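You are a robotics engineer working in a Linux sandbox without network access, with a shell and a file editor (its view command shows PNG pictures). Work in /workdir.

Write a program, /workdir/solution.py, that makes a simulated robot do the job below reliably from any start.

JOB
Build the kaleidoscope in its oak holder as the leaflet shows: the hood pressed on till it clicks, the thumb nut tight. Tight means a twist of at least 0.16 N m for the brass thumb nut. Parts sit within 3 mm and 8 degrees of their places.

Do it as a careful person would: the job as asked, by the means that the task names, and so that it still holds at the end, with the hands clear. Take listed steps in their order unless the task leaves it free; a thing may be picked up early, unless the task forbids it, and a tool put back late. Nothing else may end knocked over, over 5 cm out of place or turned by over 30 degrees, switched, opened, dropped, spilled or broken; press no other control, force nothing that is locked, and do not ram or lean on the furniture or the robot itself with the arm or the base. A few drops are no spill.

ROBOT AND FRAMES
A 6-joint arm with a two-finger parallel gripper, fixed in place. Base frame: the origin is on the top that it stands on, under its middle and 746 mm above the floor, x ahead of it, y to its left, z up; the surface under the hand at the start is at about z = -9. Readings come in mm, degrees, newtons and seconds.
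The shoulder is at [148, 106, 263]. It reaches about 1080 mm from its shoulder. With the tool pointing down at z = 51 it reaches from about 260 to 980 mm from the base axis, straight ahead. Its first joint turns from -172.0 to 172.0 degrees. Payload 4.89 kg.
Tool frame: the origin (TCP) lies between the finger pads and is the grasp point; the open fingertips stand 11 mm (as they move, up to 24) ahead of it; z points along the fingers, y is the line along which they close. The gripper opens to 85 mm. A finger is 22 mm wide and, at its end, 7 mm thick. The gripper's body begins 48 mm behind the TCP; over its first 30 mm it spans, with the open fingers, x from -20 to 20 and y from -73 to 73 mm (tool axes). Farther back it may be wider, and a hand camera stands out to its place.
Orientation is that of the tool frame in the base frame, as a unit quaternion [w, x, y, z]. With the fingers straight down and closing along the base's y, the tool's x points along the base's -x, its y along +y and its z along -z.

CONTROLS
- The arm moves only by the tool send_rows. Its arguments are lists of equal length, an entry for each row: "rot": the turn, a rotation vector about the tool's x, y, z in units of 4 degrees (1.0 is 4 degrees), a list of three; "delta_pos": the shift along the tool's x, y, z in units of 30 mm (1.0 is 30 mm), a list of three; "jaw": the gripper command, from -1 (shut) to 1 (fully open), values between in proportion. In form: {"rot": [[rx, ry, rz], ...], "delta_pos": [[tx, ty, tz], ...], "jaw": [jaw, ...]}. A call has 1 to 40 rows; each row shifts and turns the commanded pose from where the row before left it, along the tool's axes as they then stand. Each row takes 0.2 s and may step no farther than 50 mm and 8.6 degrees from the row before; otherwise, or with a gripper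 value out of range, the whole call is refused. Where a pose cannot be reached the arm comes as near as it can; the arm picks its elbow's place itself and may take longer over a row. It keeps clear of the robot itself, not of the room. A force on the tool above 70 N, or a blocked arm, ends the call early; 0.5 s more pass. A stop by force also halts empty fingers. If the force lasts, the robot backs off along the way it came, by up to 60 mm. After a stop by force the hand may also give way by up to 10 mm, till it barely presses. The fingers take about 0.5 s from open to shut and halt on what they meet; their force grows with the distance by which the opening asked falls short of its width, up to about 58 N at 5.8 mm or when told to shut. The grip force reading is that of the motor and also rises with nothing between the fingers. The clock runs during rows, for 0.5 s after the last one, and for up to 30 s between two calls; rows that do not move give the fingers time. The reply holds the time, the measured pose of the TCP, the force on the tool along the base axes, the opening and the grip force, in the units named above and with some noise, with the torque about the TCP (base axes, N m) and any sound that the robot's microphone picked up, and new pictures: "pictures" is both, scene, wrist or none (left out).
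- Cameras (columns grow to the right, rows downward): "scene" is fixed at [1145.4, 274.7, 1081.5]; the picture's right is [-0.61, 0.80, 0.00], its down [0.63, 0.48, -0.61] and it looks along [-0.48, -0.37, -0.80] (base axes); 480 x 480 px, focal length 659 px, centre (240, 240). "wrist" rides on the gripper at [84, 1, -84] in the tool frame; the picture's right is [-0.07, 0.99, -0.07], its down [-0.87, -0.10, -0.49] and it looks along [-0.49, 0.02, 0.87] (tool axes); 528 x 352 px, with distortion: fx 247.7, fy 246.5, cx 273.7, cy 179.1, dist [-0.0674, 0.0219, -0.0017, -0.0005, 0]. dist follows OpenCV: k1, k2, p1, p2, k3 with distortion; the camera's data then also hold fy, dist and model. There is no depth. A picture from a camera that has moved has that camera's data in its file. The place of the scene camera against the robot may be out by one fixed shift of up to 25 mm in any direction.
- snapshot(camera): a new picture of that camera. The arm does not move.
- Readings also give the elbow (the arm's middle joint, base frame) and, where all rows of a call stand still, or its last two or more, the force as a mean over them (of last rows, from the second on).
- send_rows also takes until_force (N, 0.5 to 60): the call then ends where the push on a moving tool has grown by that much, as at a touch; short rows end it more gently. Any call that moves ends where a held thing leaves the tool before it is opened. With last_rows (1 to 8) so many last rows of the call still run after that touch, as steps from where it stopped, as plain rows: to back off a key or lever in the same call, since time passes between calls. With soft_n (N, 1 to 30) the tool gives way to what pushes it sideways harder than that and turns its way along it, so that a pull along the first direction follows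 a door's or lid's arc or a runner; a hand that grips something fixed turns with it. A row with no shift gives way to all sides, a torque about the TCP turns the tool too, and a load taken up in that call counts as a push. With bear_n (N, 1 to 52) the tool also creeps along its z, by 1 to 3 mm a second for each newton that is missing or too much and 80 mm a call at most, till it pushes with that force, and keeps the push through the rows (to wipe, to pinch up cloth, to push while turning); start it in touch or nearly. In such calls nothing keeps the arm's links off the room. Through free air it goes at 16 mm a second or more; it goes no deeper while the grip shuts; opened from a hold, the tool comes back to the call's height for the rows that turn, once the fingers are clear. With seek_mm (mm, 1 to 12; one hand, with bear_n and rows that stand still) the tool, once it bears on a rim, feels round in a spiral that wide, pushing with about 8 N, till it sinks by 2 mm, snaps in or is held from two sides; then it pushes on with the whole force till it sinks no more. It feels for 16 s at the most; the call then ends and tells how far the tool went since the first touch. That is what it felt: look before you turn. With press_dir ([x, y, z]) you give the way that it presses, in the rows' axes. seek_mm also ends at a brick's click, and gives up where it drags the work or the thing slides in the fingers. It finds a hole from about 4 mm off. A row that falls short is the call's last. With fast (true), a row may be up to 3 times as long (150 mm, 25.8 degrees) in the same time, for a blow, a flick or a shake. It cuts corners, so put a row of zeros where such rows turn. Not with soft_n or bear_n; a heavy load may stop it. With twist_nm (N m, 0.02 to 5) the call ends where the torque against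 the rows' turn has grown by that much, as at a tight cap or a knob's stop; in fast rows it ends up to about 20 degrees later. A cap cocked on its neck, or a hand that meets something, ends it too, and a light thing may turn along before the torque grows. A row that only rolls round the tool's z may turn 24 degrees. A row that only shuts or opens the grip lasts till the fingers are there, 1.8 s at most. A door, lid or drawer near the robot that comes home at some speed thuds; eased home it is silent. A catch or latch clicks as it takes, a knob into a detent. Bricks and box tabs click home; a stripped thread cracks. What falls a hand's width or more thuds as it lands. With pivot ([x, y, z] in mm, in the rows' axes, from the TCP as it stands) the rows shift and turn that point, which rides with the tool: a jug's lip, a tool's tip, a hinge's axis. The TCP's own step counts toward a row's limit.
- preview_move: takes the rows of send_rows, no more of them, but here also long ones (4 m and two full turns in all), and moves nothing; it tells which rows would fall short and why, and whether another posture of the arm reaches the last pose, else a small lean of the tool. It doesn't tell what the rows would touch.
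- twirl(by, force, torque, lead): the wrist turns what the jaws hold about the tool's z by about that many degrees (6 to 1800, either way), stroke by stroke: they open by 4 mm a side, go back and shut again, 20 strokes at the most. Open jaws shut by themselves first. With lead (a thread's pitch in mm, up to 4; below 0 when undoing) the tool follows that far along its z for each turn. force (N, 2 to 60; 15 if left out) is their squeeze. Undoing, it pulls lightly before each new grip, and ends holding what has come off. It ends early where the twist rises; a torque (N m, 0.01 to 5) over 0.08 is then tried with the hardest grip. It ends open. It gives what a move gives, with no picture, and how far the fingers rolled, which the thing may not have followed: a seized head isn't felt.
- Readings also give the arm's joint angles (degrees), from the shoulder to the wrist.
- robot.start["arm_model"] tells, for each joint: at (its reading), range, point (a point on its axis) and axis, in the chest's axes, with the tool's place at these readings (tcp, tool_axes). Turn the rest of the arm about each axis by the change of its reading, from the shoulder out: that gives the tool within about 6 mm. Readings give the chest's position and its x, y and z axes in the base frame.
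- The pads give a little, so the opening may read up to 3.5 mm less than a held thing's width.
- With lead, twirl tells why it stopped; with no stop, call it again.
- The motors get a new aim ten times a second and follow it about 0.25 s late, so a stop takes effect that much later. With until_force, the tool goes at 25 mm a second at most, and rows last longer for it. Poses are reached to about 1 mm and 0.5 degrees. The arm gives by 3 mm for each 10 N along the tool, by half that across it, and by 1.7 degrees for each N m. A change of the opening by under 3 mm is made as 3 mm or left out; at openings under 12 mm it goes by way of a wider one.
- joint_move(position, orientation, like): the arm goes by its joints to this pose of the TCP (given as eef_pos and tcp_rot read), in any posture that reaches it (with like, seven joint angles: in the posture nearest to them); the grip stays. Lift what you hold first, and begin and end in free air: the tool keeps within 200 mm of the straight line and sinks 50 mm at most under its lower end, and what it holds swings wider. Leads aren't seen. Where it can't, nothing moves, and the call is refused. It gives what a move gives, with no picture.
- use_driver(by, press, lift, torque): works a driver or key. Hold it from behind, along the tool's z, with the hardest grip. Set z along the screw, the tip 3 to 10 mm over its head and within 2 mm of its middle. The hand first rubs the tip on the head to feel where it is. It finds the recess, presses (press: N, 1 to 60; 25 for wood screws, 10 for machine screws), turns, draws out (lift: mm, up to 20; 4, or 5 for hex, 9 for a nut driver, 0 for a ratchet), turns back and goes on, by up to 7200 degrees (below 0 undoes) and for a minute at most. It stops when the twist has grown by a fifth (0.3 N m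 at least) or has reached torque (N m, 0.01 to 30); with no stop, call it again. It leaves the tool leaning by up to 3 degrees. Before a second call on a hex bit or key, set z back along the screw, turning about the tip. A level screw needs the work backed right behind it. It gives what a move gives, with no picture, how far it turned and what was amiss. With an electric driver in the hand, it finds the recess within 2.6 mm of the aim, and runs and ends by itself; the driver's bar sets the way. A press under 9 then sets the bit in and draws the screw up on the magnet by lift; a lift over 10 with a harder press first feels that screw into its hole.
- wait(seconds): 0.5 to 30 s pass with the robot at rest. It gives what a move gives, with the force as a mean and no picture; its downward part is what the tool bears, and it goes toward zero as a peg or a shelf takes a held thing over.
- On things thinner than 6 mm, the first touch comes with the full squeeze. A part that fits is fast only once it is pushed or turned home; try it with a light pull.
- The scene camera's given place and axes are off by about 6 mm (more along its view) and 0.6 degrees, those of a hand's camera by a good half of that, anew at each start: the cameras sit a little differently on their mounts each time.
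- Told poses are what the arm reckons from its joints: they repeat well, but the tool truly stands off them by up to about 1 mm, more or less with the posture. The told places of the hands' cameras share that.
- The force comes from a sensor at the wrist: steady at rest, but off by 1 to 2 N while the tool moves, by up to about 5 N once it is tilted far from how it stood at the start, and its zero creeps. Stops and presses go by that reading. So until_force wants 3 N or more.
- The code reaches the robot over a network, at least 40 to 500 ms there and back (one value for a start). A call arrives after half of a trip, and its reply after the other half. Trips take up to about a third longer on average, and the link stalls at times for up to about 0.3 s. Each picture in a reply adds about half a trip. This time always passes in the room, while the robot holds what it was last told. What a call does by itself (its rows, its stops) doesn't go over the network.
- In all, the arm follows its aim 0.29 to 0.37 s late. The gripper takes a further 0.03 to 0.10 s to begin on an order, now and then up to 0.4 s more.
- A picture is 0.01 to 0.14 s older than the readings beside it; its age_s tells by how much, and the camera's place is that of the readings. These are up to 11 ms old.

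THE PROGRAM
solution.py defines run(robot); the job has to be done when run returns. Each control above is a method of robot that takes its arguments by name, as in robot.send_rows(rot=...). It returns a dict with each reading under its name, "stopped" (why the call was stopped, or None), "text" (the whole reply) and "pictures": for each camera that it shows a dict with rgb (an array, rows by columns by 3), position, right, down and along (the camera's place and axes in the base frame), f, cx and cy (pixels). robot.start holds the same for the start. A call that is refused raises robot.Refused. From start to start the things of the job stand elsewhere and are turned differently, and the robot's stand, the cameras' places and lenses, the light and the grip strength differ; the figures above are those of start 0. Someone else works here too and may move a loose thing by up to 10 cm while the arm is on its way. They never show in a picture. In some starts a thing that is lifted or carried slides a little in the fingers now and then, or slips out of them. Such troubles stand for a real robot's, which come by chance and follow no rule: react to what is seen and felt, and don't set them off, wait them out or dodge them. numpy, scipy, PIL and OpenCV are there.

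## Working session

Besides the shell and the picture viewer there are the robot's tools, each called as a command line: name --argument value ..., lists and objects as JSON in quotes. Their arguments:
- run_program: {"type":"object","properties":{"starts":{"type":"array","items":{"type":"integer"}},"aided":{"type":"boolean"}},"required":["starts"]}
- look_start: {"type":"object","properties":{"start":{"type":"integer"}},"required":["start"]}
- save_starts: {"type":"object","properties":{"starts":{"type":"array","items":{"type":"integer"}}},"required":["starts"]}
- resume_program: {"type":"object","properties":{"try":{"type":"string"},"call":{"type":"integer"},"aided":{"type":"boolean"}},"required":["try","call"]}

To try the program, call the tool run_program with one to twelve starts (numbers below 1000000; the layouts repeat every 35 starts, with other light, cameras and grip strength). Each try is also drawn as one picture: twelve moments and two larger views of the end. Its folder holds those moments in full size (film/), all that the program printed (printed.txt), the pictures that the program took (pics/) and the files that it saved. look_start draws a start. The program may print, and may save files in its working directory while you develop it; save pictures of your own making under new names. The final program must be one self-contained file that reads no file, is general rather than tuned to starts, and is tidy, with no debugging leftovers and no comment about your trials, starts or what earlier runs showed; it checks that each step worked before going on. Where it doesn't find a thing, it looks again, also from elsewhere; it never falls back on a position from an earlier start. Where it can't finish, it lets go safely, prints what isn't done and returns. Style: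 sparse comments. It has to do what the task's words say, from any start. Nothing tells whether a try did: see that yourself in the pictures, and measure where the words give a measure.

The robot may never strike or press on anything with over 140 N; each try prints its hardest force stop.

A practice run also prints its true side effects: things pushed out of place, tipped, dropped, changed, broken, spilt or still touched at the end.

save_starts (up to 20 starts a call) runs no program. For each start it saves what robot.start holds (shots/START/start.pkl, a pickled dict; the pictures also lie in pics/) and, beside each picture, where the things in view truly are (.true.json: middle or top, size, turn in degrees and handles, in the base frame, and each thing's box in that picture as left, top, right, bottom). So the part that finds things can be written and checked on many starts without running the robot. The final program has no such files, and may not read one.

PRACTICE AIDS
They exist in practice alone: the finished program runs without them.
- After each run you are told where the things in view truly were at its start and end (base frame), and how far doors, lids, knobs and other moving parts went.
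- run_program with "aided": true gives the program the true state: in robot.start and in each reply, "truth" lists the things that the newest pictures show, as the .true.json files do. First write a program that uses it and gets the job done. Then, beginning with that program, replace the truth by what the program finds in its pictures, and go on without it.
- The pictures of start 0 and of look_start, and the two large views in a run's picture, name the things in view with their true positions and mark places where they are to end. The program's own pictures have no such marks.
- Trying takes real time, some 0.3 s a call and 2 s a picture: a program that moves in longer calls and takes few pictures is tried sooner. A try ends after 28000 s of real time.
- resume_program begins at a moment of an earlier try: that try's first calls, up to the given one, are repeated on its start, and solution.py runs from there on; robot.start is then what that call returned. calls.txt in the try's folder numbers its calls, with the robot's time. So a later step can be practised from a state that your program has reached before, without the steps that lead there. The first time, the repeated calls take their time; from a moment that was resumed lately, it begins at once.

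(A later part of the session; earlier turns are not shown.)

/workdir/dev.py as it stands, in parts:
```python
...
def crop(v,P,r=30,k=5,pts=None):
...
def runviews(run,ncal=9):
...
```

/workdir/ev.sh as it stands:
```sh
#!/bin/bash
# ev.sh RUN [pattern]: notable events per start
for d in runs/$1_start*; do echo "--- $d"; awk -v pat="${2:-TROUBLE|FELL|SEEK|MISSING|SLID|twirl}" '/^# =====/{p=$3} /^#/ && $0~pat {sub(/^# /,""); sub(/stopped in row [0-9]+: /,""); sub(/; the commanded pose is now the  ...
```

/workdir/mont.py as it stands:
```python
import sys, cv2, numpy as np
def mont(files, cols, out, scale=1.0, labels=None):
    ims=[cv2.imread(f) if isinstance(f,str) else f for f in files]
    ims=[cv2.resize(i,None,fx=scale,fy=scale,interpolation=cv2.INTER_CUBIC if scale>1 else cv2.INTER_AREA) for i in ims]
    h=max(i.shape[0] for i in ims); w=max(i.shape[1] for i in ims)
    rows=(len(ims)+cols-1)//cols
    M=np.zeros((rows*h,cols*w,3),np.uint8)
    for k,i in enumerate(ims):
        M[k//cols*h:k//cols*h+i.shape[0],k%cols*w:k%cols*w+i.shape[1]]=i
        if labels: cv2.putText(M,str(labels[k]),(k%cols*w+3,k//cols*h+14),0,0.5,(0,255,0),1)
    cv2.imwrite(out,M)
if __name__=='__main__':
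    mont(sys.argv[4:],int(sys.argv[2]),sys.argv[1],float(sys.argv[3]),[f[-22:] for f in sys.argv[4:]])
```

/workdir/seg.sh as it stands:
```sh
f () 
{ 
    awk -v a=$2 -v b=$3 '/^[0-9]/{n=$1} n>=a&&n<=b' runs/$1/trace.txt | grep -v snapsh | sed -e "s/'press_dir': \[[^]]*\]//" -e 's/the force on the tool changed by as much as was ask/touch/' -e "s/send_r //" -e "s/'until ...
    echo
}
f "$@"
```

run_program --starts '[97,71,74,75,76,77,78,79]'

```text
start 97: the program ran to its end; ended at 1322 s after 616 calls; force stops 0; side effects: none; picture: runs/016_start97/film.png
truly, at the start (base frame, mm): mirror prism middle [564.0, -213.0, 59.0], turned -21.0 degrees; long brass sleeve middle [257.0, -180.0, 11.0], turned -55.0 degrees; blue glass wheel middle [104.0, -291.0, 4.0], turned 74.0 degrees; black spacer middle [400.0, -290.0, 0.0], turned 111.0 degrees; red glass wheel middle [245.0, -351.0, 4.0], turned -59.0 degrees; brass end hood middle [294.0, -55.0, 6.0], turned 52.0 degrees; brass thumb nut middle [494.0, -415.0, 3.0], turned -11.0 degrees
truly, at the end (base frame, mm): blue glass wheel middle [305.0, -278.0, 146.0], turned 21.0 degrees; red glass wheel middle [305.0, -279.0, 169.0], turned -143.0 degrees; brass end hood middle [298.0, -252.0, 128.0], turned -58.0 degrees; brass thumb nut middle [305.0, -280.0, 184.0], turned -81.0 degrees; kaleidoscope barrel middle [304.0, -249.0, 97.0], turned -179.0 degrees; kaleidoscope leaflet middle [325.0, -544.0, 132.0], turned -179.0 degrees; purple glass petal middle [7.0, -290.0, 6.0], turned 166.0 degrees; pink glass lozenge middle [3.0, -374.0, 6.0], turned 155.0 degrees; orange glass petal middle [18.0, -219.0, 6.0], turned -117.0 degrees
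The kaleidoscope is built.

start 71: the program ran to its end; ended at 1376 s after 704 calls; force stops 0; side effects: none; picture: runs/016_start71/film.png
truly, at the start (base frame, mm): mirror prism middle [764.0, -259.0, 75.0], turned 77.0 degrees; long brass sleeve middle [759.0, -308.0, 17.0], turned 55.0 degrees; blue glass wheel middle [583.0, -165.0, 9.0], turned -77.0 degrees; black spacer middle [764.0, -380.0, 5.0], turned 31.0 degrees; red glass wheel middle [522.0, -379.0, 9.0], turned 10.0 degrees; brass end hood middle [771.0, -136.0, 11.0], turned 92.0 degrees; brass thumb nut middle [909.0, -384.0, 8.0], turned 50.0 degrees; copper patina bottle middle [366.0, -262.0, 74.0], turned 147.0 degrees; pink glass lozenge middle [280.0, -447.0, 10.0], turned 119.0 degrees; purple glass petal middle [298.0, -340.0, 11.0], turned 152.0 degrees; kaleidoscope leaflet middle [595.0, -614.0, 128.0], turned 174.0 degrees; yellow glass petal middle [198.0, -406.0, 11.0], turned 175.0 degrees; kaleidoscope barrel middle [644.0, -324.0, 120.0], turned 174.0 degrees; pink glass lozenge middle [223.0, -275.0, 10.0], turned 162.0 degrees; orange glass petal middle [324.0, -178.0, 11.0], turned 157.0 degrees
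truly, at the end (base frame, mm): red glass wheel middle [640.0, -358.0, 207.0], turned -26.0 degrees; brass thumb nut middle [938.0, -366.0, 13.0], turned -102.0 degrees; grinder coolant bottle middle [936.0, -128.0, 74.0], turned 67.0 degrees; water cup middle [1102.0, -379.0, 57.0], turned -70.0 degrees
While letting go of the thumb nut: stopped in row 6: the held thing left the tool; the commanded pose is now the measured one.
With the thumb nut: there is no room for the hand.
With the thumb nut: there is no room for the hand.
With the thumb nut: there is no room for the hand.
With the thumb nut: there is no room for the hand.
With the thumb nut: there is no room for the hand.
With the thumb nut: there is no room for the hand.
With the thumb nut: there is no room for the hand.
With the thumb nut: there is no room for the hand.
With the thumb nut: there is no room for the hand.
With the thumb nut: there is no room for the hand.
With the thumb nut: there is no room for the hand.
With the thumb nut: there is no room for the hand.
With the thumb nut: there is no room for the hand.
With the thumb nut: there is no room for the hand.
With the thumb nut: there is no room for the hand.
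With the thumb nut: there is no room for the hand.
With the thumb nut: there is no room for the hand.
With the thumb nut: there is no room for the hand.
With the thumb nut: there is no room for the hand.
Stopped: the thumb nut could not be fitted. Not done: thumb nut

start 74: the program ran to its end; ended at 1154 s after 549 calls; force stops 0; side effects: none; picture: runs/016_start74/film.png
truly, at the start (base frame, mm): mirror prism middle [620.0, -92.0, 66.0], turned -156.0 degrees; long brass sleeve middle [517.0, -119.0, 8.0], turned 180.0 degrees; blue glass wheel middle [477.0, -373.0, -1.0], turned 21.0 degrees; black spacer middle [728.0, -184.0, -5.0], turned -38.0 degrees; red glass wheel middle [367.0, -106.0, -1.0], turned 117.0 degrees; brass end hood middle [828.0, -371.0, 2.0], turned 66.0 degrees; brass thumb nut middle [731.0, -294.0, -2.0], turned 106.0 degrees
truly, at the end (base frame, mm): blue glass wheel middle [585.0, -272.0, 174.0], turned 16.0 degrees; red glass wheel middle [585.0, -272.0, 202.0], turned 77.0 degrees; brass end hood middle [589.0, -245.0, 150.0], turned 67.0 degrees; brass thumb nut middle [586.0, -272.0, 219.0], turned -131.0 degrees; kaleidoscope barrel middle [582.0, -244.0, 113.0], turned -173.0 degrees; grinder coolant bottle middle [364.0, -293.0, 65.0], turned 51.0 degrees; kaleidoscope leaflet middle [646.0, -584.0, 135.0], turned -174.0 degrees
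The kaleidoscope is built.

start 75: the program ran to its end; ended at 1063 s after 502 calls; force stops 0; side effects: none; picture: runs/016_start75/film.png
truly, at the start (base frame, mm): mirror prism middle [478.0, -436.0, 63.0], turned 109.0 degrees; long brass sleeve middle [666.0, -329.0, 9.0], turned -146.0 degrees; blue glass wheel middle [375.0, -233.0, 1.0], turned 115.0 degrees; black spacer middle [483.0, -400.0, -2.0], turned 81.0 degrees; red glass wheel middle [330.0, -370.0, 1.0], turned 78.0 degrees; brass end hood middle [634.0, -243.0, 4.0], turned 30.0 degrees; brass thumb nut middle [708.0, -433.0, 0.0], turned 118.0 degrees; rose window leaflet middle [-61.0, -576.0, 141.0], turned 180.0 degrees; yellow glass petal middle [114.0, -401.0, 4.0], turned -167.0 degrees; pink glass lozenge middle [226.0, -409.0, 3.0], turned -170.0 degrees; pink glass lozenge middle [125.0, -301.0, 3.0], turned 166.0 degrees
truly, at the end (base frame, mm): blue glass wheel middle [533.0, -338.0, 162.0], turned 81.0 degrees; red glass wheel middle [533.0, -340.0, 188.0], turned 63.0 degrees; brass end hood middle [528.0, -309.0, 141.0], turned -64.0 degrees; brass thumb nut middle [532.0, -340.0, 204.0], turned 77.0 degrees; kaleidoscope barrel middle [535.0, -307.0, 107.0], turned 176.0 degrees; kaleidoscope leaflet middle [499.0, -613.0, 141.0], turned 177.0 degrees; purple glass petal middle [265.0, -264.0, 4.0], turned 144.0 degrees; pink glass lozenge middle [226.0, -409.0, 3.0], turned -170.0 degrees; grinder coolant bottle middle [828.0, -299.0, 66.0], turned 5.0 degrees
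The kaleidoscope is built.

start 76: the program ran to its end; ended at 1499 s after 664 calls; force stops 0; side effects: none; picture: runs/016_start76/film.png
truly, at the start (base frame, mm): mirror prism middle [826.0, 10.0, 77.0], turned 64.0 degrees; long brass sleeve middle [688.0, 347.0, 17.0], turned 70.0 degrees; blue glass wheel middle [596.0, -104.0, 9.0], turned 95.0 degrees; black spacer middle [623.0, 127.0, 5.0], turned -5.0 degrees; red glass wheel middle [498.0, 55.0, 9.0], turned 95.0 degrees; brass end hood middle [862.0, 213.0, 12.0], turned 78.0 degrees; brass thumb nut middle [936.0, 274.0, 8.0], turned 47.0 degrees; kaleidoscope barrel middle [730.0, 146.0, 124.0], turned -142.0 degrees; orange glass petal middle [405.0, 30.0, 10.0], turned -166.0 degrees; purple glass petal middle [465.0, -74.0, 10.0], turned -142.0 degrees; teal glass lozenge middle [366.0, -49.0, 10.0], turned -127.0 degrees
truly, at the end (base frame, mm): blue glass wheel middle [749.0, 124.0, 185.0], turned 19.0 degrees; red glass wheel middle [749.0, 124.0, 213.0], turned 58.0 degrees; brass end hood middle [726.0, 141.0, 161.0], turned -21.0 degrees; brass thumb nut middle [749.0, 123.0, 231.0], turned -58.0 degrees; kaleidoscope barrel middle [730.0, 147.0, 124.0], turned -141.0 degrees; kaleidoscope leaflet middle [923.0, -100.0, 153.0], turned -140.0 degrees
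With the hood: the hood is not there.
With the sleeve: stopped in row 9: the held thing left the tool; the commanded pose is now the measured one.
With the blue wheel: stopped in row 4: the held thing left the tool; the commanded pose is now the measured one.
With the thumb nut: there is no room for the hand.
The kaleidoscope is built.

start 77: the program ran to its end; ended at 1175 s after 534 calls; force stops 0; side effects: none; picture: runs/016_start77/film.png
truly, at the start (base frame, mm): mirror prism middle [921.0, -281.0, 61.0], turned -134.0 degrees; long brass sleeve middle [925.0, -107.0, 9.0], turned -119.0 degrees; blue glass wheel middle [552.0, -83.0, 2.0], turned 23.0 degrees; black spacer middle [769.0, -285.0, -1.0], turned -10.0 degrees; red glass wheel middle [524.0, -389.0, 2.0], turned 42.0 degrees; brass end hood middle [714.0, -101.0, 5.0], turned 15.0 degrees; brass thumb nut middle [957.0, -202.0, 1.0], turned -34.0 degrees; pink glass lozenge middle [356.0, -407.0, 5.0], turned -147.0 degrees; purple glass petal middle [340.0, -299.0, 5.0], turned 153.0 degrees; kaleidoscope leaflet middle [555.0, -569.0, 139.0], turned -175.0 degrees; kaleidoscope barrel middle [661.0, -236.0, 102.0], turned -175.0 degrees; pink glass lozenge middle [255.0, -290.0, 5.0], turned -175.0 degrees; yellow glass petal middle [202.0, -399.0, 5.0], turned 166.0 degrees; orange glass petal middle [331.0, -157.0, 5.0], turned -145.0 degrees; teal glass lozenge middle [203.0, -218.0, 5.0], turned 175.0 degrees
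truly, at the end (base frame, mm): blue glass wheel middle [664.0, -264.0, 156.0], turned -32.0 degrees; red glass wheel middle [663.0, -264.0, 180.0], turned 18.0 degrees; brass end hood middle [655.0, -238.0, 135.0], turned -55.0 degrees; brass thumb nut middle [664.0, -264.0, 196.0], turned 59.0 degrees; kaleidoscope barrel middle [661.0, -236.0, 102.0], turned -175.0 degrees; kaleidoscope leaflet middle [555.0, -569.0, 139.0], turned -175.0 degrees; pink glass lozenge middle [356.0, -407.0, 5.0], turned -147.0 degrees; purple glass petal middle [340.0, -299.0, 5.0], turned 153.0 degrees
With the sleeve: the sleeve is not there.
The kaleidoscope is built.

start 78: the program ran to its end; ended at 1175 s after 501 calls; force stops 0; side effects: none; picture: runs/016_start78/film.png
truly, at the start (base frame, mm): mirror prism middle [771.0, -436.0, 70.0], turned 178.0 degrees; long brass sleeve middle [648.0, -192.0, 15.0], turned -60.0 degrees; blue glass wheel middle [493.0, -98.0, 7.0], turned -106.0 degrees; black spacer middle [878.0, -274.0, 4.0], turned 141.0 degrees; red glass wheel middle [412.0, -401.0, 7.0], turned -166.0 degrees; brass end hood middle [695.0, -442.0, 10.0], turned -90.0 degrees; brass thumb nut middle [717.0, -269.0, 6.0], turned -174.0 degrees; pink glass lozenge middle [322.0, -464.0, 9.0], turned -148.0 degrees; yellow glass petal middle [176.0, -393.0, 10.0], turned 134.0 degrees; pink glass lozenge middle [226.0, -303.0, 9.0], turned 177.0 degrees; purple glass petal middle [304.0, -288.0, 10.0], turned 155.0 degrees; rose window leaflet middle [21.0, -586.0, 144.0], turned 178.0 degrees; orange glass petal middle [349.0, -207.0, 10.0], turned -161.0 degrees; teal glass lozenge middle [231.0, -183.0, 9.0], turned -169.0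 degrees; rose frame middle [11.0, -309.0, 11.0], turned -169.0 degrees
truly, at the end (base frame, mm): blue glass wheel middle [640.0, -336.0, 171.0], turned -168.0 degrees; red glass wheel middle [640.0, -336.0, 197.0], turned 161.0 degrees; brass end hood middle [642.0, -297.0, 149.0], turned 178.0 degrees; brass thumb nut middle [640.0, -336.0, 213.0], turned -69.0 degrees; kaleidoscope barrel middle [641.0, -307.0, 114.0], turned 178.0 degrees; kaleidoscope leaflet middle [643.0, -609.0, 144.0], turned 179.0 degrees; pink glass lozenge middle [322.0, -464.0, 9.0], turned -148.0 degrees
The kaleidoscope is built.

start 79: the program ran to its end; ended at 2397 s after 1341 calls; force stops 0; side effects: none; picture: runs/016_start79/film.png
truly, at the start (base frame, mm): mirror prism middle [628.0, -241.0, 55.0], turned -62.0 degrees; long brass sleeve middle [566.0, -205.0, 9.0], turned -55.0 degrees; blue glass wheel middle [508.0, -147.0, 2.0], turned 47.0 degrees; black spacer middle [772.0, -437.0, -1.0], turned 59.0 degrees; red glass wheel middle [519.0, -409.0, 2.0], turned -93.0 degrees; brass end hood middle [841.0, -170.0, 5.0], turned 158.0 degrees; brass thumb nut middle [818.0, -416.0, 1.0], turned -163.0 degrees; pink glass lozenge middle [298.0, -340.0, 5.0], turned 139.0 degrees; yellow glass petal middle [333.0, -458.0, 4.0], turned 177.0 degrees; rose frame middle [134.0, -334.0, 5.0], turned 164.0 degrees; rose window leaflet middle [100.0, -575.0, 120.0], turned 174.0 degrees; teal glass lozenge middle [304.0, -244.0, 5.0], turned 142.0 degrees; pink glass lozenge middle [422.0, -410.0, 5.0], turned 125.0 degrees; purple glass petal middle [416.0, -311.0, 4.0], turned -147.0 degrees; orange glass petal middle [409.0, -203.0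, 4.0], turned -177.0 degrees; red glass petal middle [-35.0, -252.0, 4.0], turned 135.0 degrees
truly, at the end (base frame, mm): blue glass wheel middle [681.0, -375.0, 140.0], turned -19.0 degrees; red glass wheel middle [681.0, -375.0, 162.0], turned -128.0 degrees; brass end hood middle [677.0, -351.0, 122.0], turned -65.0 degrees; brass thumb nut middle [681.0, -375.0, 176.0], turned 34.0 degrees; kaleidoscope barrel middle [683.0, -350.0, 92.0], turned 175.0 degrees; kaleidoscope leaflet middle [652.0, -635.0, 120.0], turned 174.0 degrees; pink glass lozenge middle [422.0, -410.0, 5.0], turned 125.0 degrees; purple glass petal middle [416.0, -311.0, 4.0], turned -147.0 degrees
With the hood: stopped in row 8: the held thing left the tool; the commanded pose is now the measured one.
While letting go of the hood: stopped in row 6: the held thing left the tool; the commanded pose is now the measured one.
With the hood: the hood does not go on.
With the hood: the hood does not go on.
With the hood: the hood does not go on.
While letting go of the hood: stopped in row 6: the held thing left the tool; the commanded pose is now the measured one.
With the hood: the hood does not go on.
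With the hood: the hood is not in the hand.
The kaleidoscope is built.
```

```bash
cd /workdir; ./ev.sh 016 'TROUBLE|PECK|SLID|twirl|pressed|set down' | grep -v 'no room' | cut -c1-150 | awk '/PECK/{c++; next} {if(c)print "   PECK x" c; c=0; print}'
```

```text
--- runs/016_start71
125 hood SLID [-2.36 -0.02  3.16]
150 hood pressed snap 26 -1.1417552901473584
299 spacer set down -0.9234752575144682
435 thumb TROUBLE in let_go the held thing left the tool [ 907.6 -355.5  183. ]
--- runs/016_start74
77 mirror SLID [-0.24  0.14  3.84]
   PECK x1
154 hood pressed snap 12 -0.551906575601663
305 spacer set down -0.45512623439071653
447 thumb set down 0.6613964355760338
491 thumb twirl  [-0.3  0.1 -4.1] 900.0
507 thumb twirl  [-0.5 -0.3 -3.2] 900.0
523 thumb twirl the twist at the wrist rose to the torque asked for [ 0.9 -0.6 -0.6] 215.0
539 thumb twirl the twist at the wrist rose to the torque asked for [-0.3  0.1  0.4] 21.0
--- runs/016_start75
149 hood pressed snap 26 -0.5659779369461546
290 spacer SLID [ 0.03 -0.04 -1.05]
298 spacer set down -0.4925516493726665
444 thumb twirl  [-0.7  1.  -1.7] 900.0
460 thumb twirl  [ 0.7  4.  -1.7] 900.0
476 thumb twirl the twist at the wrist rose to the torque asked for [ 1.4  3.4 -0.1] 350.0
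492 thumb twirl the twist at the wrist rose to the torque asked for [-0.1  0.2  0.1] 0.0
--- runs/016_start76
114 hood TROUBLE the hood is not there [850.7 209.1  64.2]
165 hood set down 0.08172947134324815
199 hood SLID [0.36 0.17 4.4 ]
223 hood pressed snap 26 -1.0872520894164097
261 sleeve TROUBLE the held thing left the tool [687.8 347.7 301.8]
344 blue TROUBLE the held thing left the tool [ 595.5 -104.2   62. ]
   PECK x2
557 thumb SLID [-0.76  0.27  0.84]
562 thumb set down -3.2897053743856173
606 thumb twirl  [-0.2 -0.3 -1.2] 900.0
622 thumb twirl  [ 0.4 -0.7 -4. ] 900.0
638 thumb twirl the twist at the wrist rose to the torque asked for [-1.  -0.8 -1.5] 318.0
654 thumb twirl the twist at the wrist rose to the torque asked for [-0.7 -1.  -0.2] 1.0
--- runs/016_start77
148 hood pressed snap 12 -0.6951435619106121
177 sleeve TROUBLE the sleeve is not there [ 923.2 -107.1   72.4]
228 sleeve set down -0.4884875449402104
476 thumb twirl  [ 0.2 -0.3 -2.7] 900.0
492 thumb twirl  [ 0.2  1.7 -1.1] 900.0
508 thumb twirl the twist at the wrist rose to the torque asked for [ 0.5 -0.3  0.1] 200.0
524 thumb twirl the twist at the wrist rose to the torque asked for [-0.2 -0.3  0.4] 7.0
--- runs/016_start78
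149 hood pressed snap 26 -0.6391389203753306
391 thumb SLID [ 0.8  -0.27 -0.58]
399 thumb set down 0.39456749442701344
443 thumb twirl  [ 1.   4.1 -1.9] 900.0
459 thumb twirl  [ 0.9  1.9 -2. ] 900.0
475 thumb twirl the twist at the wrist rose to the torque asked for [-0.7  2.  -0.1] 690.0
491 thumb twirl the twist at the wrist rose to the torque asked for [-0.7 -0.1  0.4] 0.0
--- runs/016_start79
122 hood TROUBLE the held thing left the tool [ 811.1 -198.3  231.4]
168 hood TROUBLE in let_go the held thing left the tool [ 787.2 -139.9  194.9]
   PECK x15
315 hood TROUBLE the hood does not go on [ 688.  -347.8  164.5]
325 hood set down 1.2970488537766478
   PECK x9
422 hood SLID [-1.26 -0.27  4.01]
   PECK x6
461 hood TROUBLE the hood does not go on [ 673.6 -344.2  168.4]
466 hood SLID [-0.3   0.15  1.22]
471 hood set down -0.7744047449057234
505 hood SLID [-0.17 -0.22  1.09]
   PECK x3
526 hood SLID [ 0.31 -0.34 -0.93]
   PECK x9
589 hood SLID [-2.22  0.1   4.7 ]
   PECK x3
607 hood TROUBLE the hood does not go on [ 673.3 -343.7  169.7]
611 hood TROUBLE in let_go the held thing left the tool [ 672.4 -184.8  146.9]
   PECK x3
665 hood SLID [-0.41 -0.26  2.35]
   PECK x12
746 hood TROUBLE the hood does not go on [ 674.1 -345.6  166.5]
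756 hood set down -0.4062661721612191
   PECK x3
811 hood SLID [-0.59  0.16  5.15]
   PECK x8
870 hood TROUBLE the hood is not in the hand [ 692.8 -347.3  168. ]
915 hood SLID [-1.46  0.8   1.27]
918 hood SLID [ 1.39 -0.57 -1.22]
923 hood set down -0.5079447964227413
965 hood set down 0.06837290586955547
1023 hood pressed snap 26 -0.1955276579905103
   PECK x1
1283 thumb twirl  [ 0.3  0.5 -1.7] 900.0
1299 thumb twirl  [ 0.9  6.2 -0.4] 900.0
1315 thumb twirl the twist at the wrist rose to the torque asked for [-0.1 -0.5 -0.1] 125.0
1331 thumb twirl the twist at the wrist rose to the torque asked for [0.1 0.3 0.1] 0.0
--- runs/016_start97
131 hood set down 0.07253253475974297
165 hood SLID [ 0.83 -0.06 -0.5 ]
189 hood pressed snap 26 -0.47826440269386694
236 sleeve set down 0.3100186292070113
328 blue set down -1.6087467025550612
463 red set down -1.5721964737386571
558 thumb twirl  [-0.4  5.1 -0.9] 900.0
574 thumb twirl  [ 0.   1.9 -2.5] 900.0
590 thumb twirl the twist at the wrist rose to the torque asked for [ 0.4  1.5 -1.4] 416.0
606 thumb twirl the twist at the wrist rose to the torque asked for [-0.1  0.  -0.1] 1.0
```

```bash
cd /workdir && ./seg.sh 016_start79 122 240 170 | grep '^#' | cut -c1-170; cat dev.py
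```

```text
# TROUBLE stopped in row 8: the held thing left the tool; the commanded pose is now the measured one [ 811.1 -198.3  231.4]
# ===== hood
# spot hood (array([ 788.66, -138.91,    9.88]), 0.83, array([-0.86, -0.51,  0.  ]))
# spot hood (array([ 788.65, -139.24,   10.84]), 0.87, array([-0.86, -0.51,  0.  ]))
# pose 0.75 (array([ 787., -140.,   18.]), 30, 0, np.float64(-53.999999999999986), np.float64(0.19))
# close 2 [0.13 0.57 0.34] [-0.86 -0.51  0.  ] 0.29 0.82
# pose 1.0 (array([ 787., -140.,   18.]), 31, 0, np.float64(-53.999999999999986), np.float64(0.19))
# in hand [0.66 0.18 0.35] -0.19 0.91
# in hand [ 0.04 -0.17  0.07] -0.1 0.88
# pose 1.95 (array([ 701., -179.,   16.]), 20, -54, None, np.float64(-0.99))
# TROUBLE in let_go stopped in row 6: the held thing left the tool; the commanded pose is now the measured one [ 787.2 -139.9  194.9]
# ===== hood
# spot hood (array([767.96, -50.65,   5.43]), 0.76, array([ 0.,  0., -1.]))
# spot hood (array([767.65, -51.08,   6.58]), 0.78, array([0., 0., 1.]))
# pose 1.0 (array([769., -45.,  26.]), -13, 0, None, np.float64(0.0))
# close 2 [-0.28  0.79 -0.59] [0. 0. 1.] 0.39 0.53
# pose 1.25 (array([769., -44.,  25.]), -14, 0, None, np.float64(0.0))
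# last [-0.47  0.33  0.  ] 0.59 [-0.19 -0.13  0.34]
# in hand [-0.28  0.02  1.45] -0.01 0.61
# in hand [0.18 0.13 0.36] 0.45 0.65
# sunk hood 19.6 [ 0.78 -0.32]
# PECK
# sunk hood 19.8 [0.48 0.78]
# PECK
# sunk hood 20.0 [-0.02 -1.12]
# PECK
# in hand [-0.01 -0.06  0.43] 0.3 0.64
# sunk hood 19.6 [1.38 1.18]
# PECK
import glob,pickle,time,sys
for _f in sorted(glob.glob('/workdir/src/*.py')): exec(compile(open(_f).read(),_f,'exec'))
from mont import mont
np.set_printoptions(precision=2,suppress=True,linewidth=170)
S4=[0,2,3,5,10,11,19,20,22,27,28,33]
def load4(s): return pickle.load(open(f'/workdir/runs/004_start{s}/log.pkl','rb'))
def quat(q): return Rotation.from_quat([*q[1:],q[0]]).as_matrix()
def crop(v,P,r=30,k=5,pts=None):
    c=np.round(v.project(np.array(P,float))).astype(int)
    im=cv2.getRectSubPix(v.rgb,(2*r+1,2*r+1),(float(np.clip(c[0],0,v.size[0]-1)),float(np.clip(c[1],0,v.size[1]-1))))[:,:,::-1]
    im=cv2.resize(im,None,fx=k,fy=k,interpolation=cv2.INTER_CUBIC)
    for col,pp in (pts or []):
        for p in pp:
            q=(p-c+r+0.5)*k-0.5
            if abs(q).max()<5000: cv2.circle(im,(int(round(q[0])),int(round(q[1]))),1,col,-1)
    return im
def overlay(v,body,P=None,r=40,k=4,others=()):
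    l,px,n,c=visible_edges(body,v,others)
    return crop(v,body.place if P is None else P,r,k,[((0,255,0),px)])
def shapefit(make,q,body,views,free,reaches=(4,3,2,2)):
    """dev: fit shape params q together with pose"""
    q=np.array(q,float); F=np.diag(free)[np.array(free)>0]; x=np.zeros(len(F))
    for reach in reaches:
        A=[];R=[];W=[]
        b=replace(body,blocks=make(q)).changed(x@F)
        var=[replace(b,blocks=make(q+1e-5*e)) for e in np.eye(len(q))]+[b.changed(1e-5*f) for f in F]
        for v in views:
            l,px,n,c=visible_edges(b,v)
            if not len(l): continue
            o,s=find_edges(v,px,n,c,reach)
            al=lambda bb: np.vstack([k.edges(b.local(v.place)) for k in bb.blocks])[:,:3]
            a0=al(b); idx=cKDTree(a0).query(l)[1]
            A.append(np.column_stack([np.sum((v.project(bb.world(al(bb)[idx]))-px)*n,1)/1e-5 for bb in var])); R.append(-o); W.append(np.clip((s-3)/9,0,1))
        A=np.vstack(A);R=np.concatenate(R);W=np.concatenate(W); d=np.zeros(A.shape[1])
        for w in np.geomspace(reach,.2*reach,8):
            ww=W/(1+((R+A@d)/w)**2); d=-np.linalg.solve(A.T*ww@A+.05*np.eye(len(d)),A.T@(ww*R))
        q=q+d[:len(q)]; x=x+d[len(q):]
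    return q,replace(body,blocks=make(q)).changed(x@F),np.mean(W*np.exp(-((R+A@d)/1.2)**2))
def views4(s):
    st,log,T=load4(s)
    m=Mount(); V=[View(r['pictures']['wrist'],m) for r in log]
    if 'mask_hand' in globals():
        for v,r in zip(V,log): mask_hand(v,np.array(r['eef_pos']),quat(r['tcp_rot']),r['opening'],6)
    P=calibrate(V,m)
    if 'mask_hand' in globals():
        for v,r in zip(V,log): mask_hand(v,np.array(r['eef_pos']),quat(r['tcp_rot']),r['opening'],1)
    sc=T['blue glass wheel']['size'][0]/100; h=T['kaleidoscope barrel']['size'][2]/205
    return V,T,np.array([sc,sc,h]),P
def runviews(run,ncal=9):
    L=pickle.load(open(f'/workdir/runs/{run}/log.pkl','rb')); m=Mount(); V={}
    for i,(n,kw,r) in enumerate(L):
        if 'eef_pos' in r: last=r
        if i and 'wrist' in (r.get('pictures') or {}):
            v=View(r['pictures']['wrist'],m); v.hand=(np.array(last['eef_pos']),quat(last['tcp_rot']),last['opening']); mask_hand(v,*v.hand,7); V[i]=v
    calibrate(list(V.values())[:ncal],m)
    for v in V.values(): mask_hand(v,*v.hand,.5)
    return L,V
NAMES={'mirror prism':'mirror prism','hood':'brass end hood','sleeve':'long brass sleeve','blue wheel':'blue glass wheel','spacer':'black spacer','red wheel':'red glass wheel','thumb nut':'brass thumb nut'}
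def note(*a): pass
def shots(run,*ns):
    L=pickle.load(open(f'/workdir/runs/{run}/log.pkl','rb'))
    return [list(L[n][2]['pictures'].values())[0]['rgb'][:,:,::-1].copy() for n in ns]
def drops():
    out=[]
    for s in (6,7,8,11):
        for name,t,vs,scale,table in pickle.load(open(f'/workdir/runs/010_start{s}/drops.pkl','rb')):
            V=[]
            for d in vs:
                v=View.__new__(View); v.__dict__.update(d); v.mount=Mount(d['mount']); V.append(v)
            out.append((s,[p for p in ORDER if p.name==name][0],t,V,scale,table))
    return out
```

```bash
cd /workdir && cat src/20_shape.py; cat replay.py; ./seg.sh 016_start79 168 215 100 | tail -32;  awk '/^[0-9]/{n=$1} n>=168&&n<=215&&/snapsh/{printf n" "}' runs/016_start79/trace.txt
```

```text
# ---------------------------------------------------------------- outline models and their fit

# Colour change expected when crossing an edge from the inside out; ANY takes every change.
ANY, DARK, LIGHT = (0, 0, 0), (0.58, 0.58, 0.58), (-0.58, -0.58, -0.58)
BRASS, BLUE, PALE = (-0.6, -0.2, 0.8), (0.5, 0.3, -0.8), (0, -0.2, -1.0)


def circle(radius, x=0.0):
    return radius * level(np.arange(0, 360, 10.0))[:, :2] + [x, 0]


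def triangle(apothem, cut=0.0):
    corners = 2 * apothem * level(np.array([60.0, 180.0, 300.0]))[:, :2]
    if not cut:
        return corners
    return np.array([c + cut * unit(corners[(i + k) % 3] - c) for i, c in enumerate(corners) for k in (-1, 1)])


def rectangle(x0, x1, half):
    return np.array([[x0, -half], [x1, -half], [x1, half], [x0, half]], float)


def flat(z, *outlines):
    corners = np.vstack(outlines)
    return np.column_stack([corners, np.full(len(corners), z)])


class Block:
    """An upright convex solid (or a flat mark) and the look of its top, side and bottom edges."""

    def __init__(self, outline, z0, z1, top=None, side=None, bottom=None, solid=True, creases=False):
        self.outline, self.z0, self.z1, self.side = outline, z0, z1, side
        self.solid, self.creases = solid and z1 > z0, creases
        steps = np.roll(outline, -1, 0) - outline
        self.normals = unit(steps[:, ::-1] * [1, -1])
        self.offsets = np.sum(self.normals * outline, 1)
        rows = []
        for z, cue, way in ((z1, top, 1), (z0, bottom, -1)):
            for corner, step, normal in zip(outline, steps, self.normals) if cue else ():
                length = np.linalg.norm(step)
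                if len(outline) > 8:
                    rows.append([*corner, z, *unit(corner - outline.mean(0))[::-1] * [-1, 1], 0, way, *cue])
                elif length > 5:
                    rows += [[*corner + step * t / length, z, *step / length, 0, way, *cue]
                             for t in np.linspace(2.5, length - 2.5, int(length / 2.5))]
        self.rims = np.array(rows, float).reshape(-1, 10)

    def edges(self, eye):
        """Rows of point, tangent, outward direction and cue, for an eye at this place."""
        point, tangent, way, cue = np.split(self.rims, [3, 6, 7], 1)
        out = np.cross(tangent, UP)
        facing = np.sum(out * (eye - point), 1, keepdims=True) > 0
        lidded = (way * (eye[2] - point[:, 2:]) > 0) & (self.solid or self.z0 == self.z1)
        crease = facing & lidded & self.solid
        shown = (facing | lidded) & (self.creases | ~crease)
        out = np.where(self.solid & ~crease, unit(out + way * UP), np.where(lidded, out, way * UP))
        rows = [np.hstack([point, tangent, out, cue * ~crease])[shown[:, 0]]]
        lit = self.normals @ eye[:2] > self.offsets
        for i in np.flatnonzero(lit != np.roll(lit, 1)) if self.side else ():
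            corner = self.outline[i]
            across = unit(np.cross([*corner - eye[:2], 0], UP))
            across *= np.sign(across[:2] @ (corner - self.outline.mean(0)))
            rows.append([[*corner, z, *UP, *across, *self.side]
                         for z in np.linspace(self.z0 + 1.5, self.z1 - 1.5, int((self.z1 - self.z0) / 2.5) + 1)])
        return np.vstack(rows)

    def hides(self, points, eye, slack=0.15):
        normals = np.vstack([np.column_stack([self.normals, np.zeros(len(self.normals))]), UP, -UP])
        room = np.r_[self.offsets, self.z1, -self.z0] - slack - points @ normals.T
        rate = (eye - points) @ normals.T + 1e-12
        enter = np.where(rate < 0, room / rate, 0).max(1)
        leave = np.where(rate > 0, room / rate, 1).min(1)
        return np.maximum(enter, 0) < np.minimum(leave, 1)


@dataclass
class Body:
    """A model with its size, at a pose."""
    blocks: list
    scale: np.ndarray
    place: np.ndarray
    axes: np.ndarray
    match: float = 0.0

    @property
    def yaw(self):
        return bearing(self.axes[:, 1]) - 90

    @property
    def corners(self):
        return self.world(np.vstack([flat(z, b.outline) for b in self.blocks if b.solid for z in (b.z0, b.z1)]))

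    @property
    def foot(self):
        return self.corners[:, 2].min()

    @property
    def middle(self):
        return self.world([0, 0, self.blocks[0].z0 / 2])

    def shifted(self, by):
        return replace(self, place=self.place + by)

    def doubted(self, by):
        return replace(self, match=self.match - by)

    def world(self, local):
        return (np.asarray(local, float) * self.scale) @ self.axes.T + self.place

    def local(self, world):
        return (world - self.place) @ self.axes / self.scale

    def seen_from(self, frame):
        return replace(self, place=(self.place - frame.place) @ frame.axes, axes=frame.axes.T @ self.axes)

    def carried_by(self, frame):
        return replace(self, place=frame.place + frame.axes @ self.place, axes=frame.axes @ self.axes)

    def hides(self, points, eye):
        points, eye = self.local(points), self.local(eye)
        return np.any([b.hides(points, eye) for b in self.blocks if b.solid], 0)

    def changed(self, by):
        """Shifted (3), turned (3, degrees) and resized (width and height, percent)."""
        return replace(self, place=self.place + by[:3], axes=turn(by[3:6]) @ self.axes,
                       scale=self.scale * (1 + by[[6, 6, 7]] / 100))


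def best(bodies):
    return max(bodies, key=lambda body: body.match, default=None)


def visible_edges(body, view, others=()):
    rows = np.vstack([b.edges(body.local(view.place)) for b in body.blocks])
    points = body.world(rows[:, :3])
    pixels = view.project(points)
    slant = np.sum(np.cross(rows[:, 3:6], rows[:, 6:9]) * unit(body.local(view.place) - rows[:, :3]), 1)
    keep = view.sees(pixels) & (np.abs(slant) > 0.28)
    for solid in (body, *others):
        keep &= ~solid.hides(points, view.place)
    rows, pixels = rows[keep], pixels[keep]
    along, out = (view.project(body.world(rows[:, :3] + 0.1 * rows[:, k:k + 3])) - pixels for k in (3, 6))
    normals = unit(along[:, ::-1] * [1, -1] + 1e-12)
    normals *= np.sign(np.sum(normals * out, 1, keepdims=True))
    return rows[:, :3], pixels, normals, rows[:, 9:]


def edge_strength(view, pixels, normals, cues):
    step = sample(view.image, pixels + 0.75 * normals) - sample(view.image, pixels - 0.75 * normals)
    return np.where(cues.any(-1), np.sum(step * cues, -1), np.linalg.norm(step, axis=-1)) * view.sees(pixels)


def find_edges(view, pixels, normals, cues, reach):
    """Offset along each normal to the picture's edge, and that edge's strength."""
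    offsets = np.arange(-reach, reach + 0.1, 0.25)
    strength = edge_strength(view, pixels[:, None] + offsets[:, None] * normals[:, None],
                             normals[:, None], cues[:, None])
    strength = ndimage.gaussian_filter1d(strength, 1.5, axis=1)
    before, here, after = strength[:, :-2], strength[:, 1:-1], strength[:, 2:]
    peaks = np.where((here > before) & (here >= after), np.maximum(here, 0), 0)
    best = np.arange(len(pixels)), np.argmax(np.sqrt(peaks) * np.exp(-0.7 * (offsets[1:-1] / reach) ** 2), 1)
    bend = np.minimum(before[best] - 2 * here[best] + after[best], -1e-6)
    return offsets[1:-1][best[1]] + 0.25 * np.clip((before[best] - after[best]) / (2 * bend), -1, 1), peaks[best]


def fit(body, views, spread, reaches=(6, 4, 2.5, 2), others=()):
    """Moves the body, within the given spread per freedom, till its edges lie on the pictures'."""
    spread = np.asarray(spread, float)
    freedoms = np.diag(spread)[spread > 0] if spread.ndim == 1 else spread
    x = np.zeros(len(freedoms))
    for reach in reaches:
        sightings = []
        for view in views:
            local, pixels, normals, cues = visible_edges(body.changed(x @ freedoms), view, others)
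            if len(local):
                offset, strength = find_edges(view, pixels, normals, cues, reach)
                sightings.append((view, local, pixels + offset[:, None] * normals, normals,
                                  np.clip((strength - 3) / 9, 0, 1)))
        if sum(len(s[1]) for s in sightings) < 12:
            return replace(body, match=0.0)
        trust = np.concatenate([s[4] for s in sightings])

        def misses(x):
            moved = body.changed(x @ freedoms)
            return np.concatenate([np.sum((view.project(moved.world(local)) - found) * normals, 1)
                                   for view, local, found, normals, _ in sightings])

        miss = misses(x)
        slope = np.column_stack([(misses(x + 1e-3 * e) - miss) / 1e-3 for e in np.eye(len(x))])
        for width in np.geomspace(reach, 0.2 * reach, 8):
            weight = trust / (1 + (miss / width) ** 2)
            step = -np.linalg.solve(slope.T * weight @ slope + np.eye(len(x)), slope.T @ (weight * miss) + x)
            x, miss = x + step, miss + slope @ step
    return replace(body.changed(x @ freedoms), match=float(np.mean(trust * np.exp(-(miss / 1.2) ** 2))))
import pickle,numpy as np,sys,types
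np.set_printoptions(precision=2,suppress=True,linewidth=170)
class Stop(BaseException): pass
def replay(run,n,verbose=False,upgrade=False):
    L=pickle.load(open(f'/workdir/runs/{run}/log.pkl','rb'))
    m=types.ModuleType('sol'); sys.modules['sol']=m; G=m.__dict__
    exec(compile(open(f'/workdir/runs/{run}/solution.py').read(),f'/workdir/runs/{run}/solution.py','exec'),G)
    G['note']=print if verbose else lambda *a:0
    class R:
        start=L[0][2]; k=0
        class Refused(Exception): pass
        def __getattr__(s,name):
            def call(**kw):
                R.k+=1
                if R.k>n or R.k>=len(L): raise Stop
                assert L[R.k][0]==name,(R.k,name)
                return L[R.k][2]
            return call
    keep=[]; init=G['Builder'].__init__
    def I(s,r): keep.append(s); init(s,r)
    G['Builder'].__init__=I; G['print']=lambda *a,**k:0
    try: G['_run'](R())
    except Stop: pass
    B=keep[0]; G['note']=print; del G['print']
    if upgrade:
        import glob
        for f in sorted(glob.glob('/workdir/src/*.py')):
            if any(u in f for u in upgrade): exec(compile(open(f).read(),f,'exec'),G)
        B.__class__=G['Builder']; B.room.__class__=G['Room']
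    return B,G
def plot(B,out='/workdir/tmp/a.png',extra=(),half=420):
    import cv2
    im=np.full((2*half,2*half,3),255,np.uint8); c=B.barrel.place
    f=lambda p:(int(half-(p[1]-c[1])),int(half-(p[0]-c[0])))
    P=np.vstack(list(B.room.things.values())); P=P[np.argsort(P[:,2])]
    col=cv2.applyColorMap(np.uint8(np.clip(P[:,2]-B.room.table,0,255))[:,None],cv2.COLORMAP_JET)[:,0]
    for p,k in zip(P,col): cv2.circle(im,f(p),2,k.tolist(),-1)
    for p in extra: cv2.drawMarker(im,f(p),(0,0,0),0,10)
    cv2.imwrite(out,im)
180 10  328.2 [770.2, -55.3, 339.9] F [-0.3, -0.3, -0.3] T [0.03, -0.03, 0.02] o 84.8 0.2  
182 6  330.3 [846.4, -172.9, 340.7] F [-0.4, 0.2, -0.9] T [-0.05, 0.0, 0.01] o 84.8 0.1  
# spot hood (array([767.96, -50.65,   5.43]), 0.76, array([ 0.,  0., -1.]))
184 23  337.7 [852.2, -69.1, 339.3] F [-0.7, 0.2, 0.3] T [-0.05, -0.11, -0.05] o 84.8 0.0  
186 7  339.9 [707.9, -107.9, 340.7] F [0.1, 0.7, 0.5] T [-0.13, 0.01, -0.02] o 84.8 0.2  
188 10  342.8 [786.5, -132.2, 339.6] F [-0.1, 0.1, -0.3] T [-0.02, -0.01, -0.01] o 84.8 0.1  
190 7  345.2 [827.5, 13.0, 339.6] F [-0.2, 0.4, -0.5] T [-0.05, -0.01, -0.01] o 84.8 0.0  
192 10  348.1 [741.1, 32.6, 340.1] F [0.2, -0.3, -0.8] T [0.03, 0.06, 0.0] o 84.8 0.1  
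194 7  350.4 [847.2, -75.1, 339.8] F [0.0, 0.3, -0.2] T [-0.05, 0.02, 0.04] o 84.8 0.1  
# spot hood (array([767.65, -51.08,   6.58]), 0.78, array([0., 0., 1.]))
# pose 1.0 (array([769., -45.,  26.]), -13, 0, None, np.float64(0.0))
196 3  353.5 [847.3, -74.8, 340.1] F [-0.1, 0.5, -0.2] T [-0.08, 0.02, 0.05] o 66.9 0.0  
197 10  356.3 [767.4, -43.6, 227.7] F [0.0, -0.4, 0.2] T [0.06, 0.02, 0.0] o 66.9 0.0  
198 12 {7} 364.4 [767.5, -43.7, 57.6] F [-0.2, 0.1, 0.3] T [-0.03, -0.01, 0.01] o 66.9 0.1  
200 6 {7} 368.1 [825.0, -58.1, 67.4] F [0.5, 0.3, -0.3] T [-0.06, 0.05, -0.02] o 66.9 0.1  
202 6 {7} 371.8 [765.8, -44.6, 58.5] F [0.3, -0.2, 0.0] T [0.06, 0.06, 0.0] o 66.9 0.1  
# close 2 [-0.28  0.79 -0.59] [0. 0. 1.] 0.39 0.53
# pose 1.25 (array([769., -44.,  25.]), -14, 0, None, np.float64(0.0))
203 4 {7} 374.7 [766.5, -43.3, 29.5] F [0.6, -0.1, 0.8] T [0.01, 0.1, 0.0] o 66.9 0.1  
204 2 {5} 375.8 [766.7, -43.3, 27.7] F [-0.1, -0.5, 0.4] T [0.08, 0.0, 0.02] o 66.9 0.0  
205 2 {5} 377.0 [766.5, -43.3, 26.7] F [-0.2, -0.1, -0.1] T [0.01, -0.02, -0.01] o 66.9 0.1  
206 2 {5} 378.1 [766.3, -43.5, 25.6] F [-0.1, 0.0, 0.0] T [-0.02, -0.02, -0.03] o 66.9 0.1  
# last [-0.47  0.33  0.  ] 0.59 [-0.19 -0.13  0.34]
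208 3  379.8 [766.3, -43.5, 26.0] F [0.8, 0.4, 1.2] T [0.0, 0.11, 0.0] o 46.7 22.8  
# in hand [-0.28  0.02  1.45] -0.01 0.61
210 4 {7} 382.6 [766.1, -43.3, 57.2] F [0.1, 0.0, -0.3] T [-0.02, 0.02, -0.01] o 46.7 22.6  
211 22  387.8 [691.4, -351.0, 232.7] F [0.0, 0.3, -0.1] T [-0.06, 0.0, -0.01] o 46.7 22.6  
212 7 {7} 391.7 [689.8, -349.6, 168.0] F [0.0, 0.1, 0.1] T [-0.02, 0.0, 0.01] o 46.7 22.6  
# in hand [0.18 0.13 0.36] 0.45 0.65
214 3 {7} 393.5 [690.1, -350.7, 164.1] F [0.0, 0.7, 0.2] T [-0.11, 0.01, 0.0] o 46.7 22.8  
215 2 {5} 394.6 [688.8, -350.3, 162.9] F [0.1, 0.4, 0.2] T [-0.04, 0.02, -0.02] o 46.7 22.8  

173 175 177 179 181 183 185 187 189 191 193 195 199 201 207 209 213 
```

```bash
cd /workdir && sed -n 1,95p src/10_camera.py; cat mont.py
```

```text
# ---------------------------------------------------------------- cameras

# Middle and half width of the hue, and the least saturation.
HUES = {"brass": (42, 12, 0.45), "oak": (27, 10, 0.35), "blue": (231, 16, 0.4),
        "cool": (228, 62, 0.3), "warm": (18, 42, 0.3), "red": (2, 20, 0.4)}


class Mount:
    """Error of a camera's told pose, in the camera's own axes."""

    def __init__(self, error=(0.0,) * 6):
        self.set(error)

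    def set(self, error):
        self.error = np.array(error, float)
        self.shift, self.turn = self.error[:3], turn(self.error[3:])


class View:
    def __init__(self, picture, mount):
        self.mount = mount
        self.rgb = np.ascontiguousarray(picture["rgb"], np.uint8)
        self.size = np.array(self.rgb.shape[1::-1])
        self.told_place = np.array(picture["position"], float)
        u, _, vt = np.linalg.svd(np.column_stack([picture[k] for k in ("right", "down", "along")]))
        self.told_axes = u @ vt
        self.focal = np.array([picture["f"], picture.get("fy", picture["f"])], float)
        self.centre = np.array([picture["cx"], picture["cy"]], float) - PIXEL
        self.dist = np.array(picture.get("dist", np.zeros(5)), float)
        self.clear = np.ones(self.rgb.shape[:2], np.uint8)
        self.hand = None
        self._tints = {}

    @cached_property
    def image(self):
        """The picture, balanced so that its grey areas are a neutral mid grey."""
        colours = self.rgb[::4, ::4][self.clear[::4, ::4] > 0] + 1.0
        grey = np.ones(3)
        for share in (70, 50):
            vividness = np.ptp(np.log(colours / grey), axis=1)
            grey = np.median(colours[vividness <= np.percentile(vividness, share)], 0)
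        return self.rgb * (120 / grey).astype(np.float32)

    def tint(self, name):
        """How much each pixel looks like the named material, from 0 to 1."""
        if name not in self._tints:
            hue, saturation, value = cv2.split(cv2.cvtColor(cv2.GaussianBlur(self.image, (0, 0), 0.6),
                                                            cv2.COLOR_RGB2HSV))
            if name == "black":
                self._tints[name] = ramp(value / (cv2.medianBlur(np.uint8(value.clip(1, 255)), 61)), 0.75, 0.5) \
                    * ramp(saturation * value, 22, 12)
            else:
                middle, half, vivid = HUES[name]
                self._tints[name] = ramp(np.abs(wrap(hue - middle)), half + 3, half - 3) \
                    * ramp(saturation, vivid - 0.1, vivid + 0.1) * ramp(saturation * value, 10, 22)
        return self._tints[name]

    @property
    def place(self):
        return self.told_place + self.told_axes @ self.mount.shift

    @property
    def axes(self):
        return self.told_axes @ self.mount.turn

    def project(self, points):
        c = (np.asarray(points, float) - self.place) @ self.axes
        depth = np.maximum(c[..., 2], 1.0)
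        x, y = c[..., 0] / depth, c[..., 1] / depth
        k1, k2, p1, p2, k3 = self.dist
        r2 = np.minimum(x * x + y * y, 4.0)
        gain = 1 + r2 * (k1 + r2 * (k2 + r2 * k3)) + 2 * (p1 * np.clip(y, -2, 2) + p2 * np.clip(x, -2, 2))
        return np.stack([x * gain + p2 * r2, y * gain + p1 * r2], -1) * self.focal + self.centre

    def straighten(self, pixels):
        flat = ((np.asarray(pixels, float) - self.centre) / self.focal).reshape(-1, 1, 2)
        flat = cv2.undistortPointsIter(flat, np.eye(3), self.dist, None, None, (1, 20, 0))[:, 0]
        return np.column_stack([flat, np.ones(len(flat))])

    def rays(self, pixels):
        return unit(self.straighten(pixels) @ self.axes.T)

    def on_plane(self, pixels, z):
        rays = self.rays(pixels)
        return self.place + rays * ((z - self.place[2]) / np.minimum(rays[:, 2], -0.02))[:, None]

    def sees(self, pixels):
        return sample(self.clear, pixels, cv2.INTER_NEAREST) > 0


def sample(image, pixels, mode=cv2.INTER_LINEAR):
    pixels = np.clip(np.asarray(pixels, np.float32), -1e4, 1e4)
    shape = pixels.shape[:-1]
    if not pixels.size:
        return np.zeros(shape + image.shape[2:], image.dtype)
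import sys, cv2, numpy as np
def mont(files, cols, out, scale=1.0, labels=None):
    ims=[cv2.imread(f) if isinstance(f,str) else f for f in files]
    ims=[cv2.resize(i,None,fx=scale,fy=scale,interpolation=cv2.INTER_CUBIC if scale>1 else cv2.INTER_AREA) for i in ims]
    h=max(i.shape[0] for i in ims); w=max(i.shape[1] for i in ims)
    rows=(len(ims)+cols-1)//cols
    M=np.zeros((rows*h,cols*w,3),np.uint8)
    for k,i in enumerate(ims):
        M[k//cols*h:k//cols*h+i.shape[0],k%cols*w:k%cols*w+i.shape[1]]=i
        if labels: cv2.putText(M,str(labels[k]),(k%cols*w+3,k//cols*h+14),0,0.5,(0,255,0),1)
    cv2.imwrite(out,M)
if __name__=='__main__':
    mont(sys.argv[4:],int(sys.argv[2]),sys.argv[1],float(sys.argv[3]),[f[-22:] for f in sys.argv[4:]])
```

```bash
cd /workdir && cat > t10.py <<'E'
from dev import *
L,V=runviews('016_start79',22)
P=[767.6,-51,8]
ims=[crop(V[i],P,45,3) for i in (185,189,199,201,207,209,213)]
ks=[i for i in V if 95<i<122]; print(ks)
ims+=[crop(V[i],[841,-170,8],45,3) for i in ks[-7:]]
mont(ims,5,'tmp/a.png')
E
python3 t10.py
```

```text
[96, 98, 100, 102, 104, 106, 110, 112, 118, 120]
```

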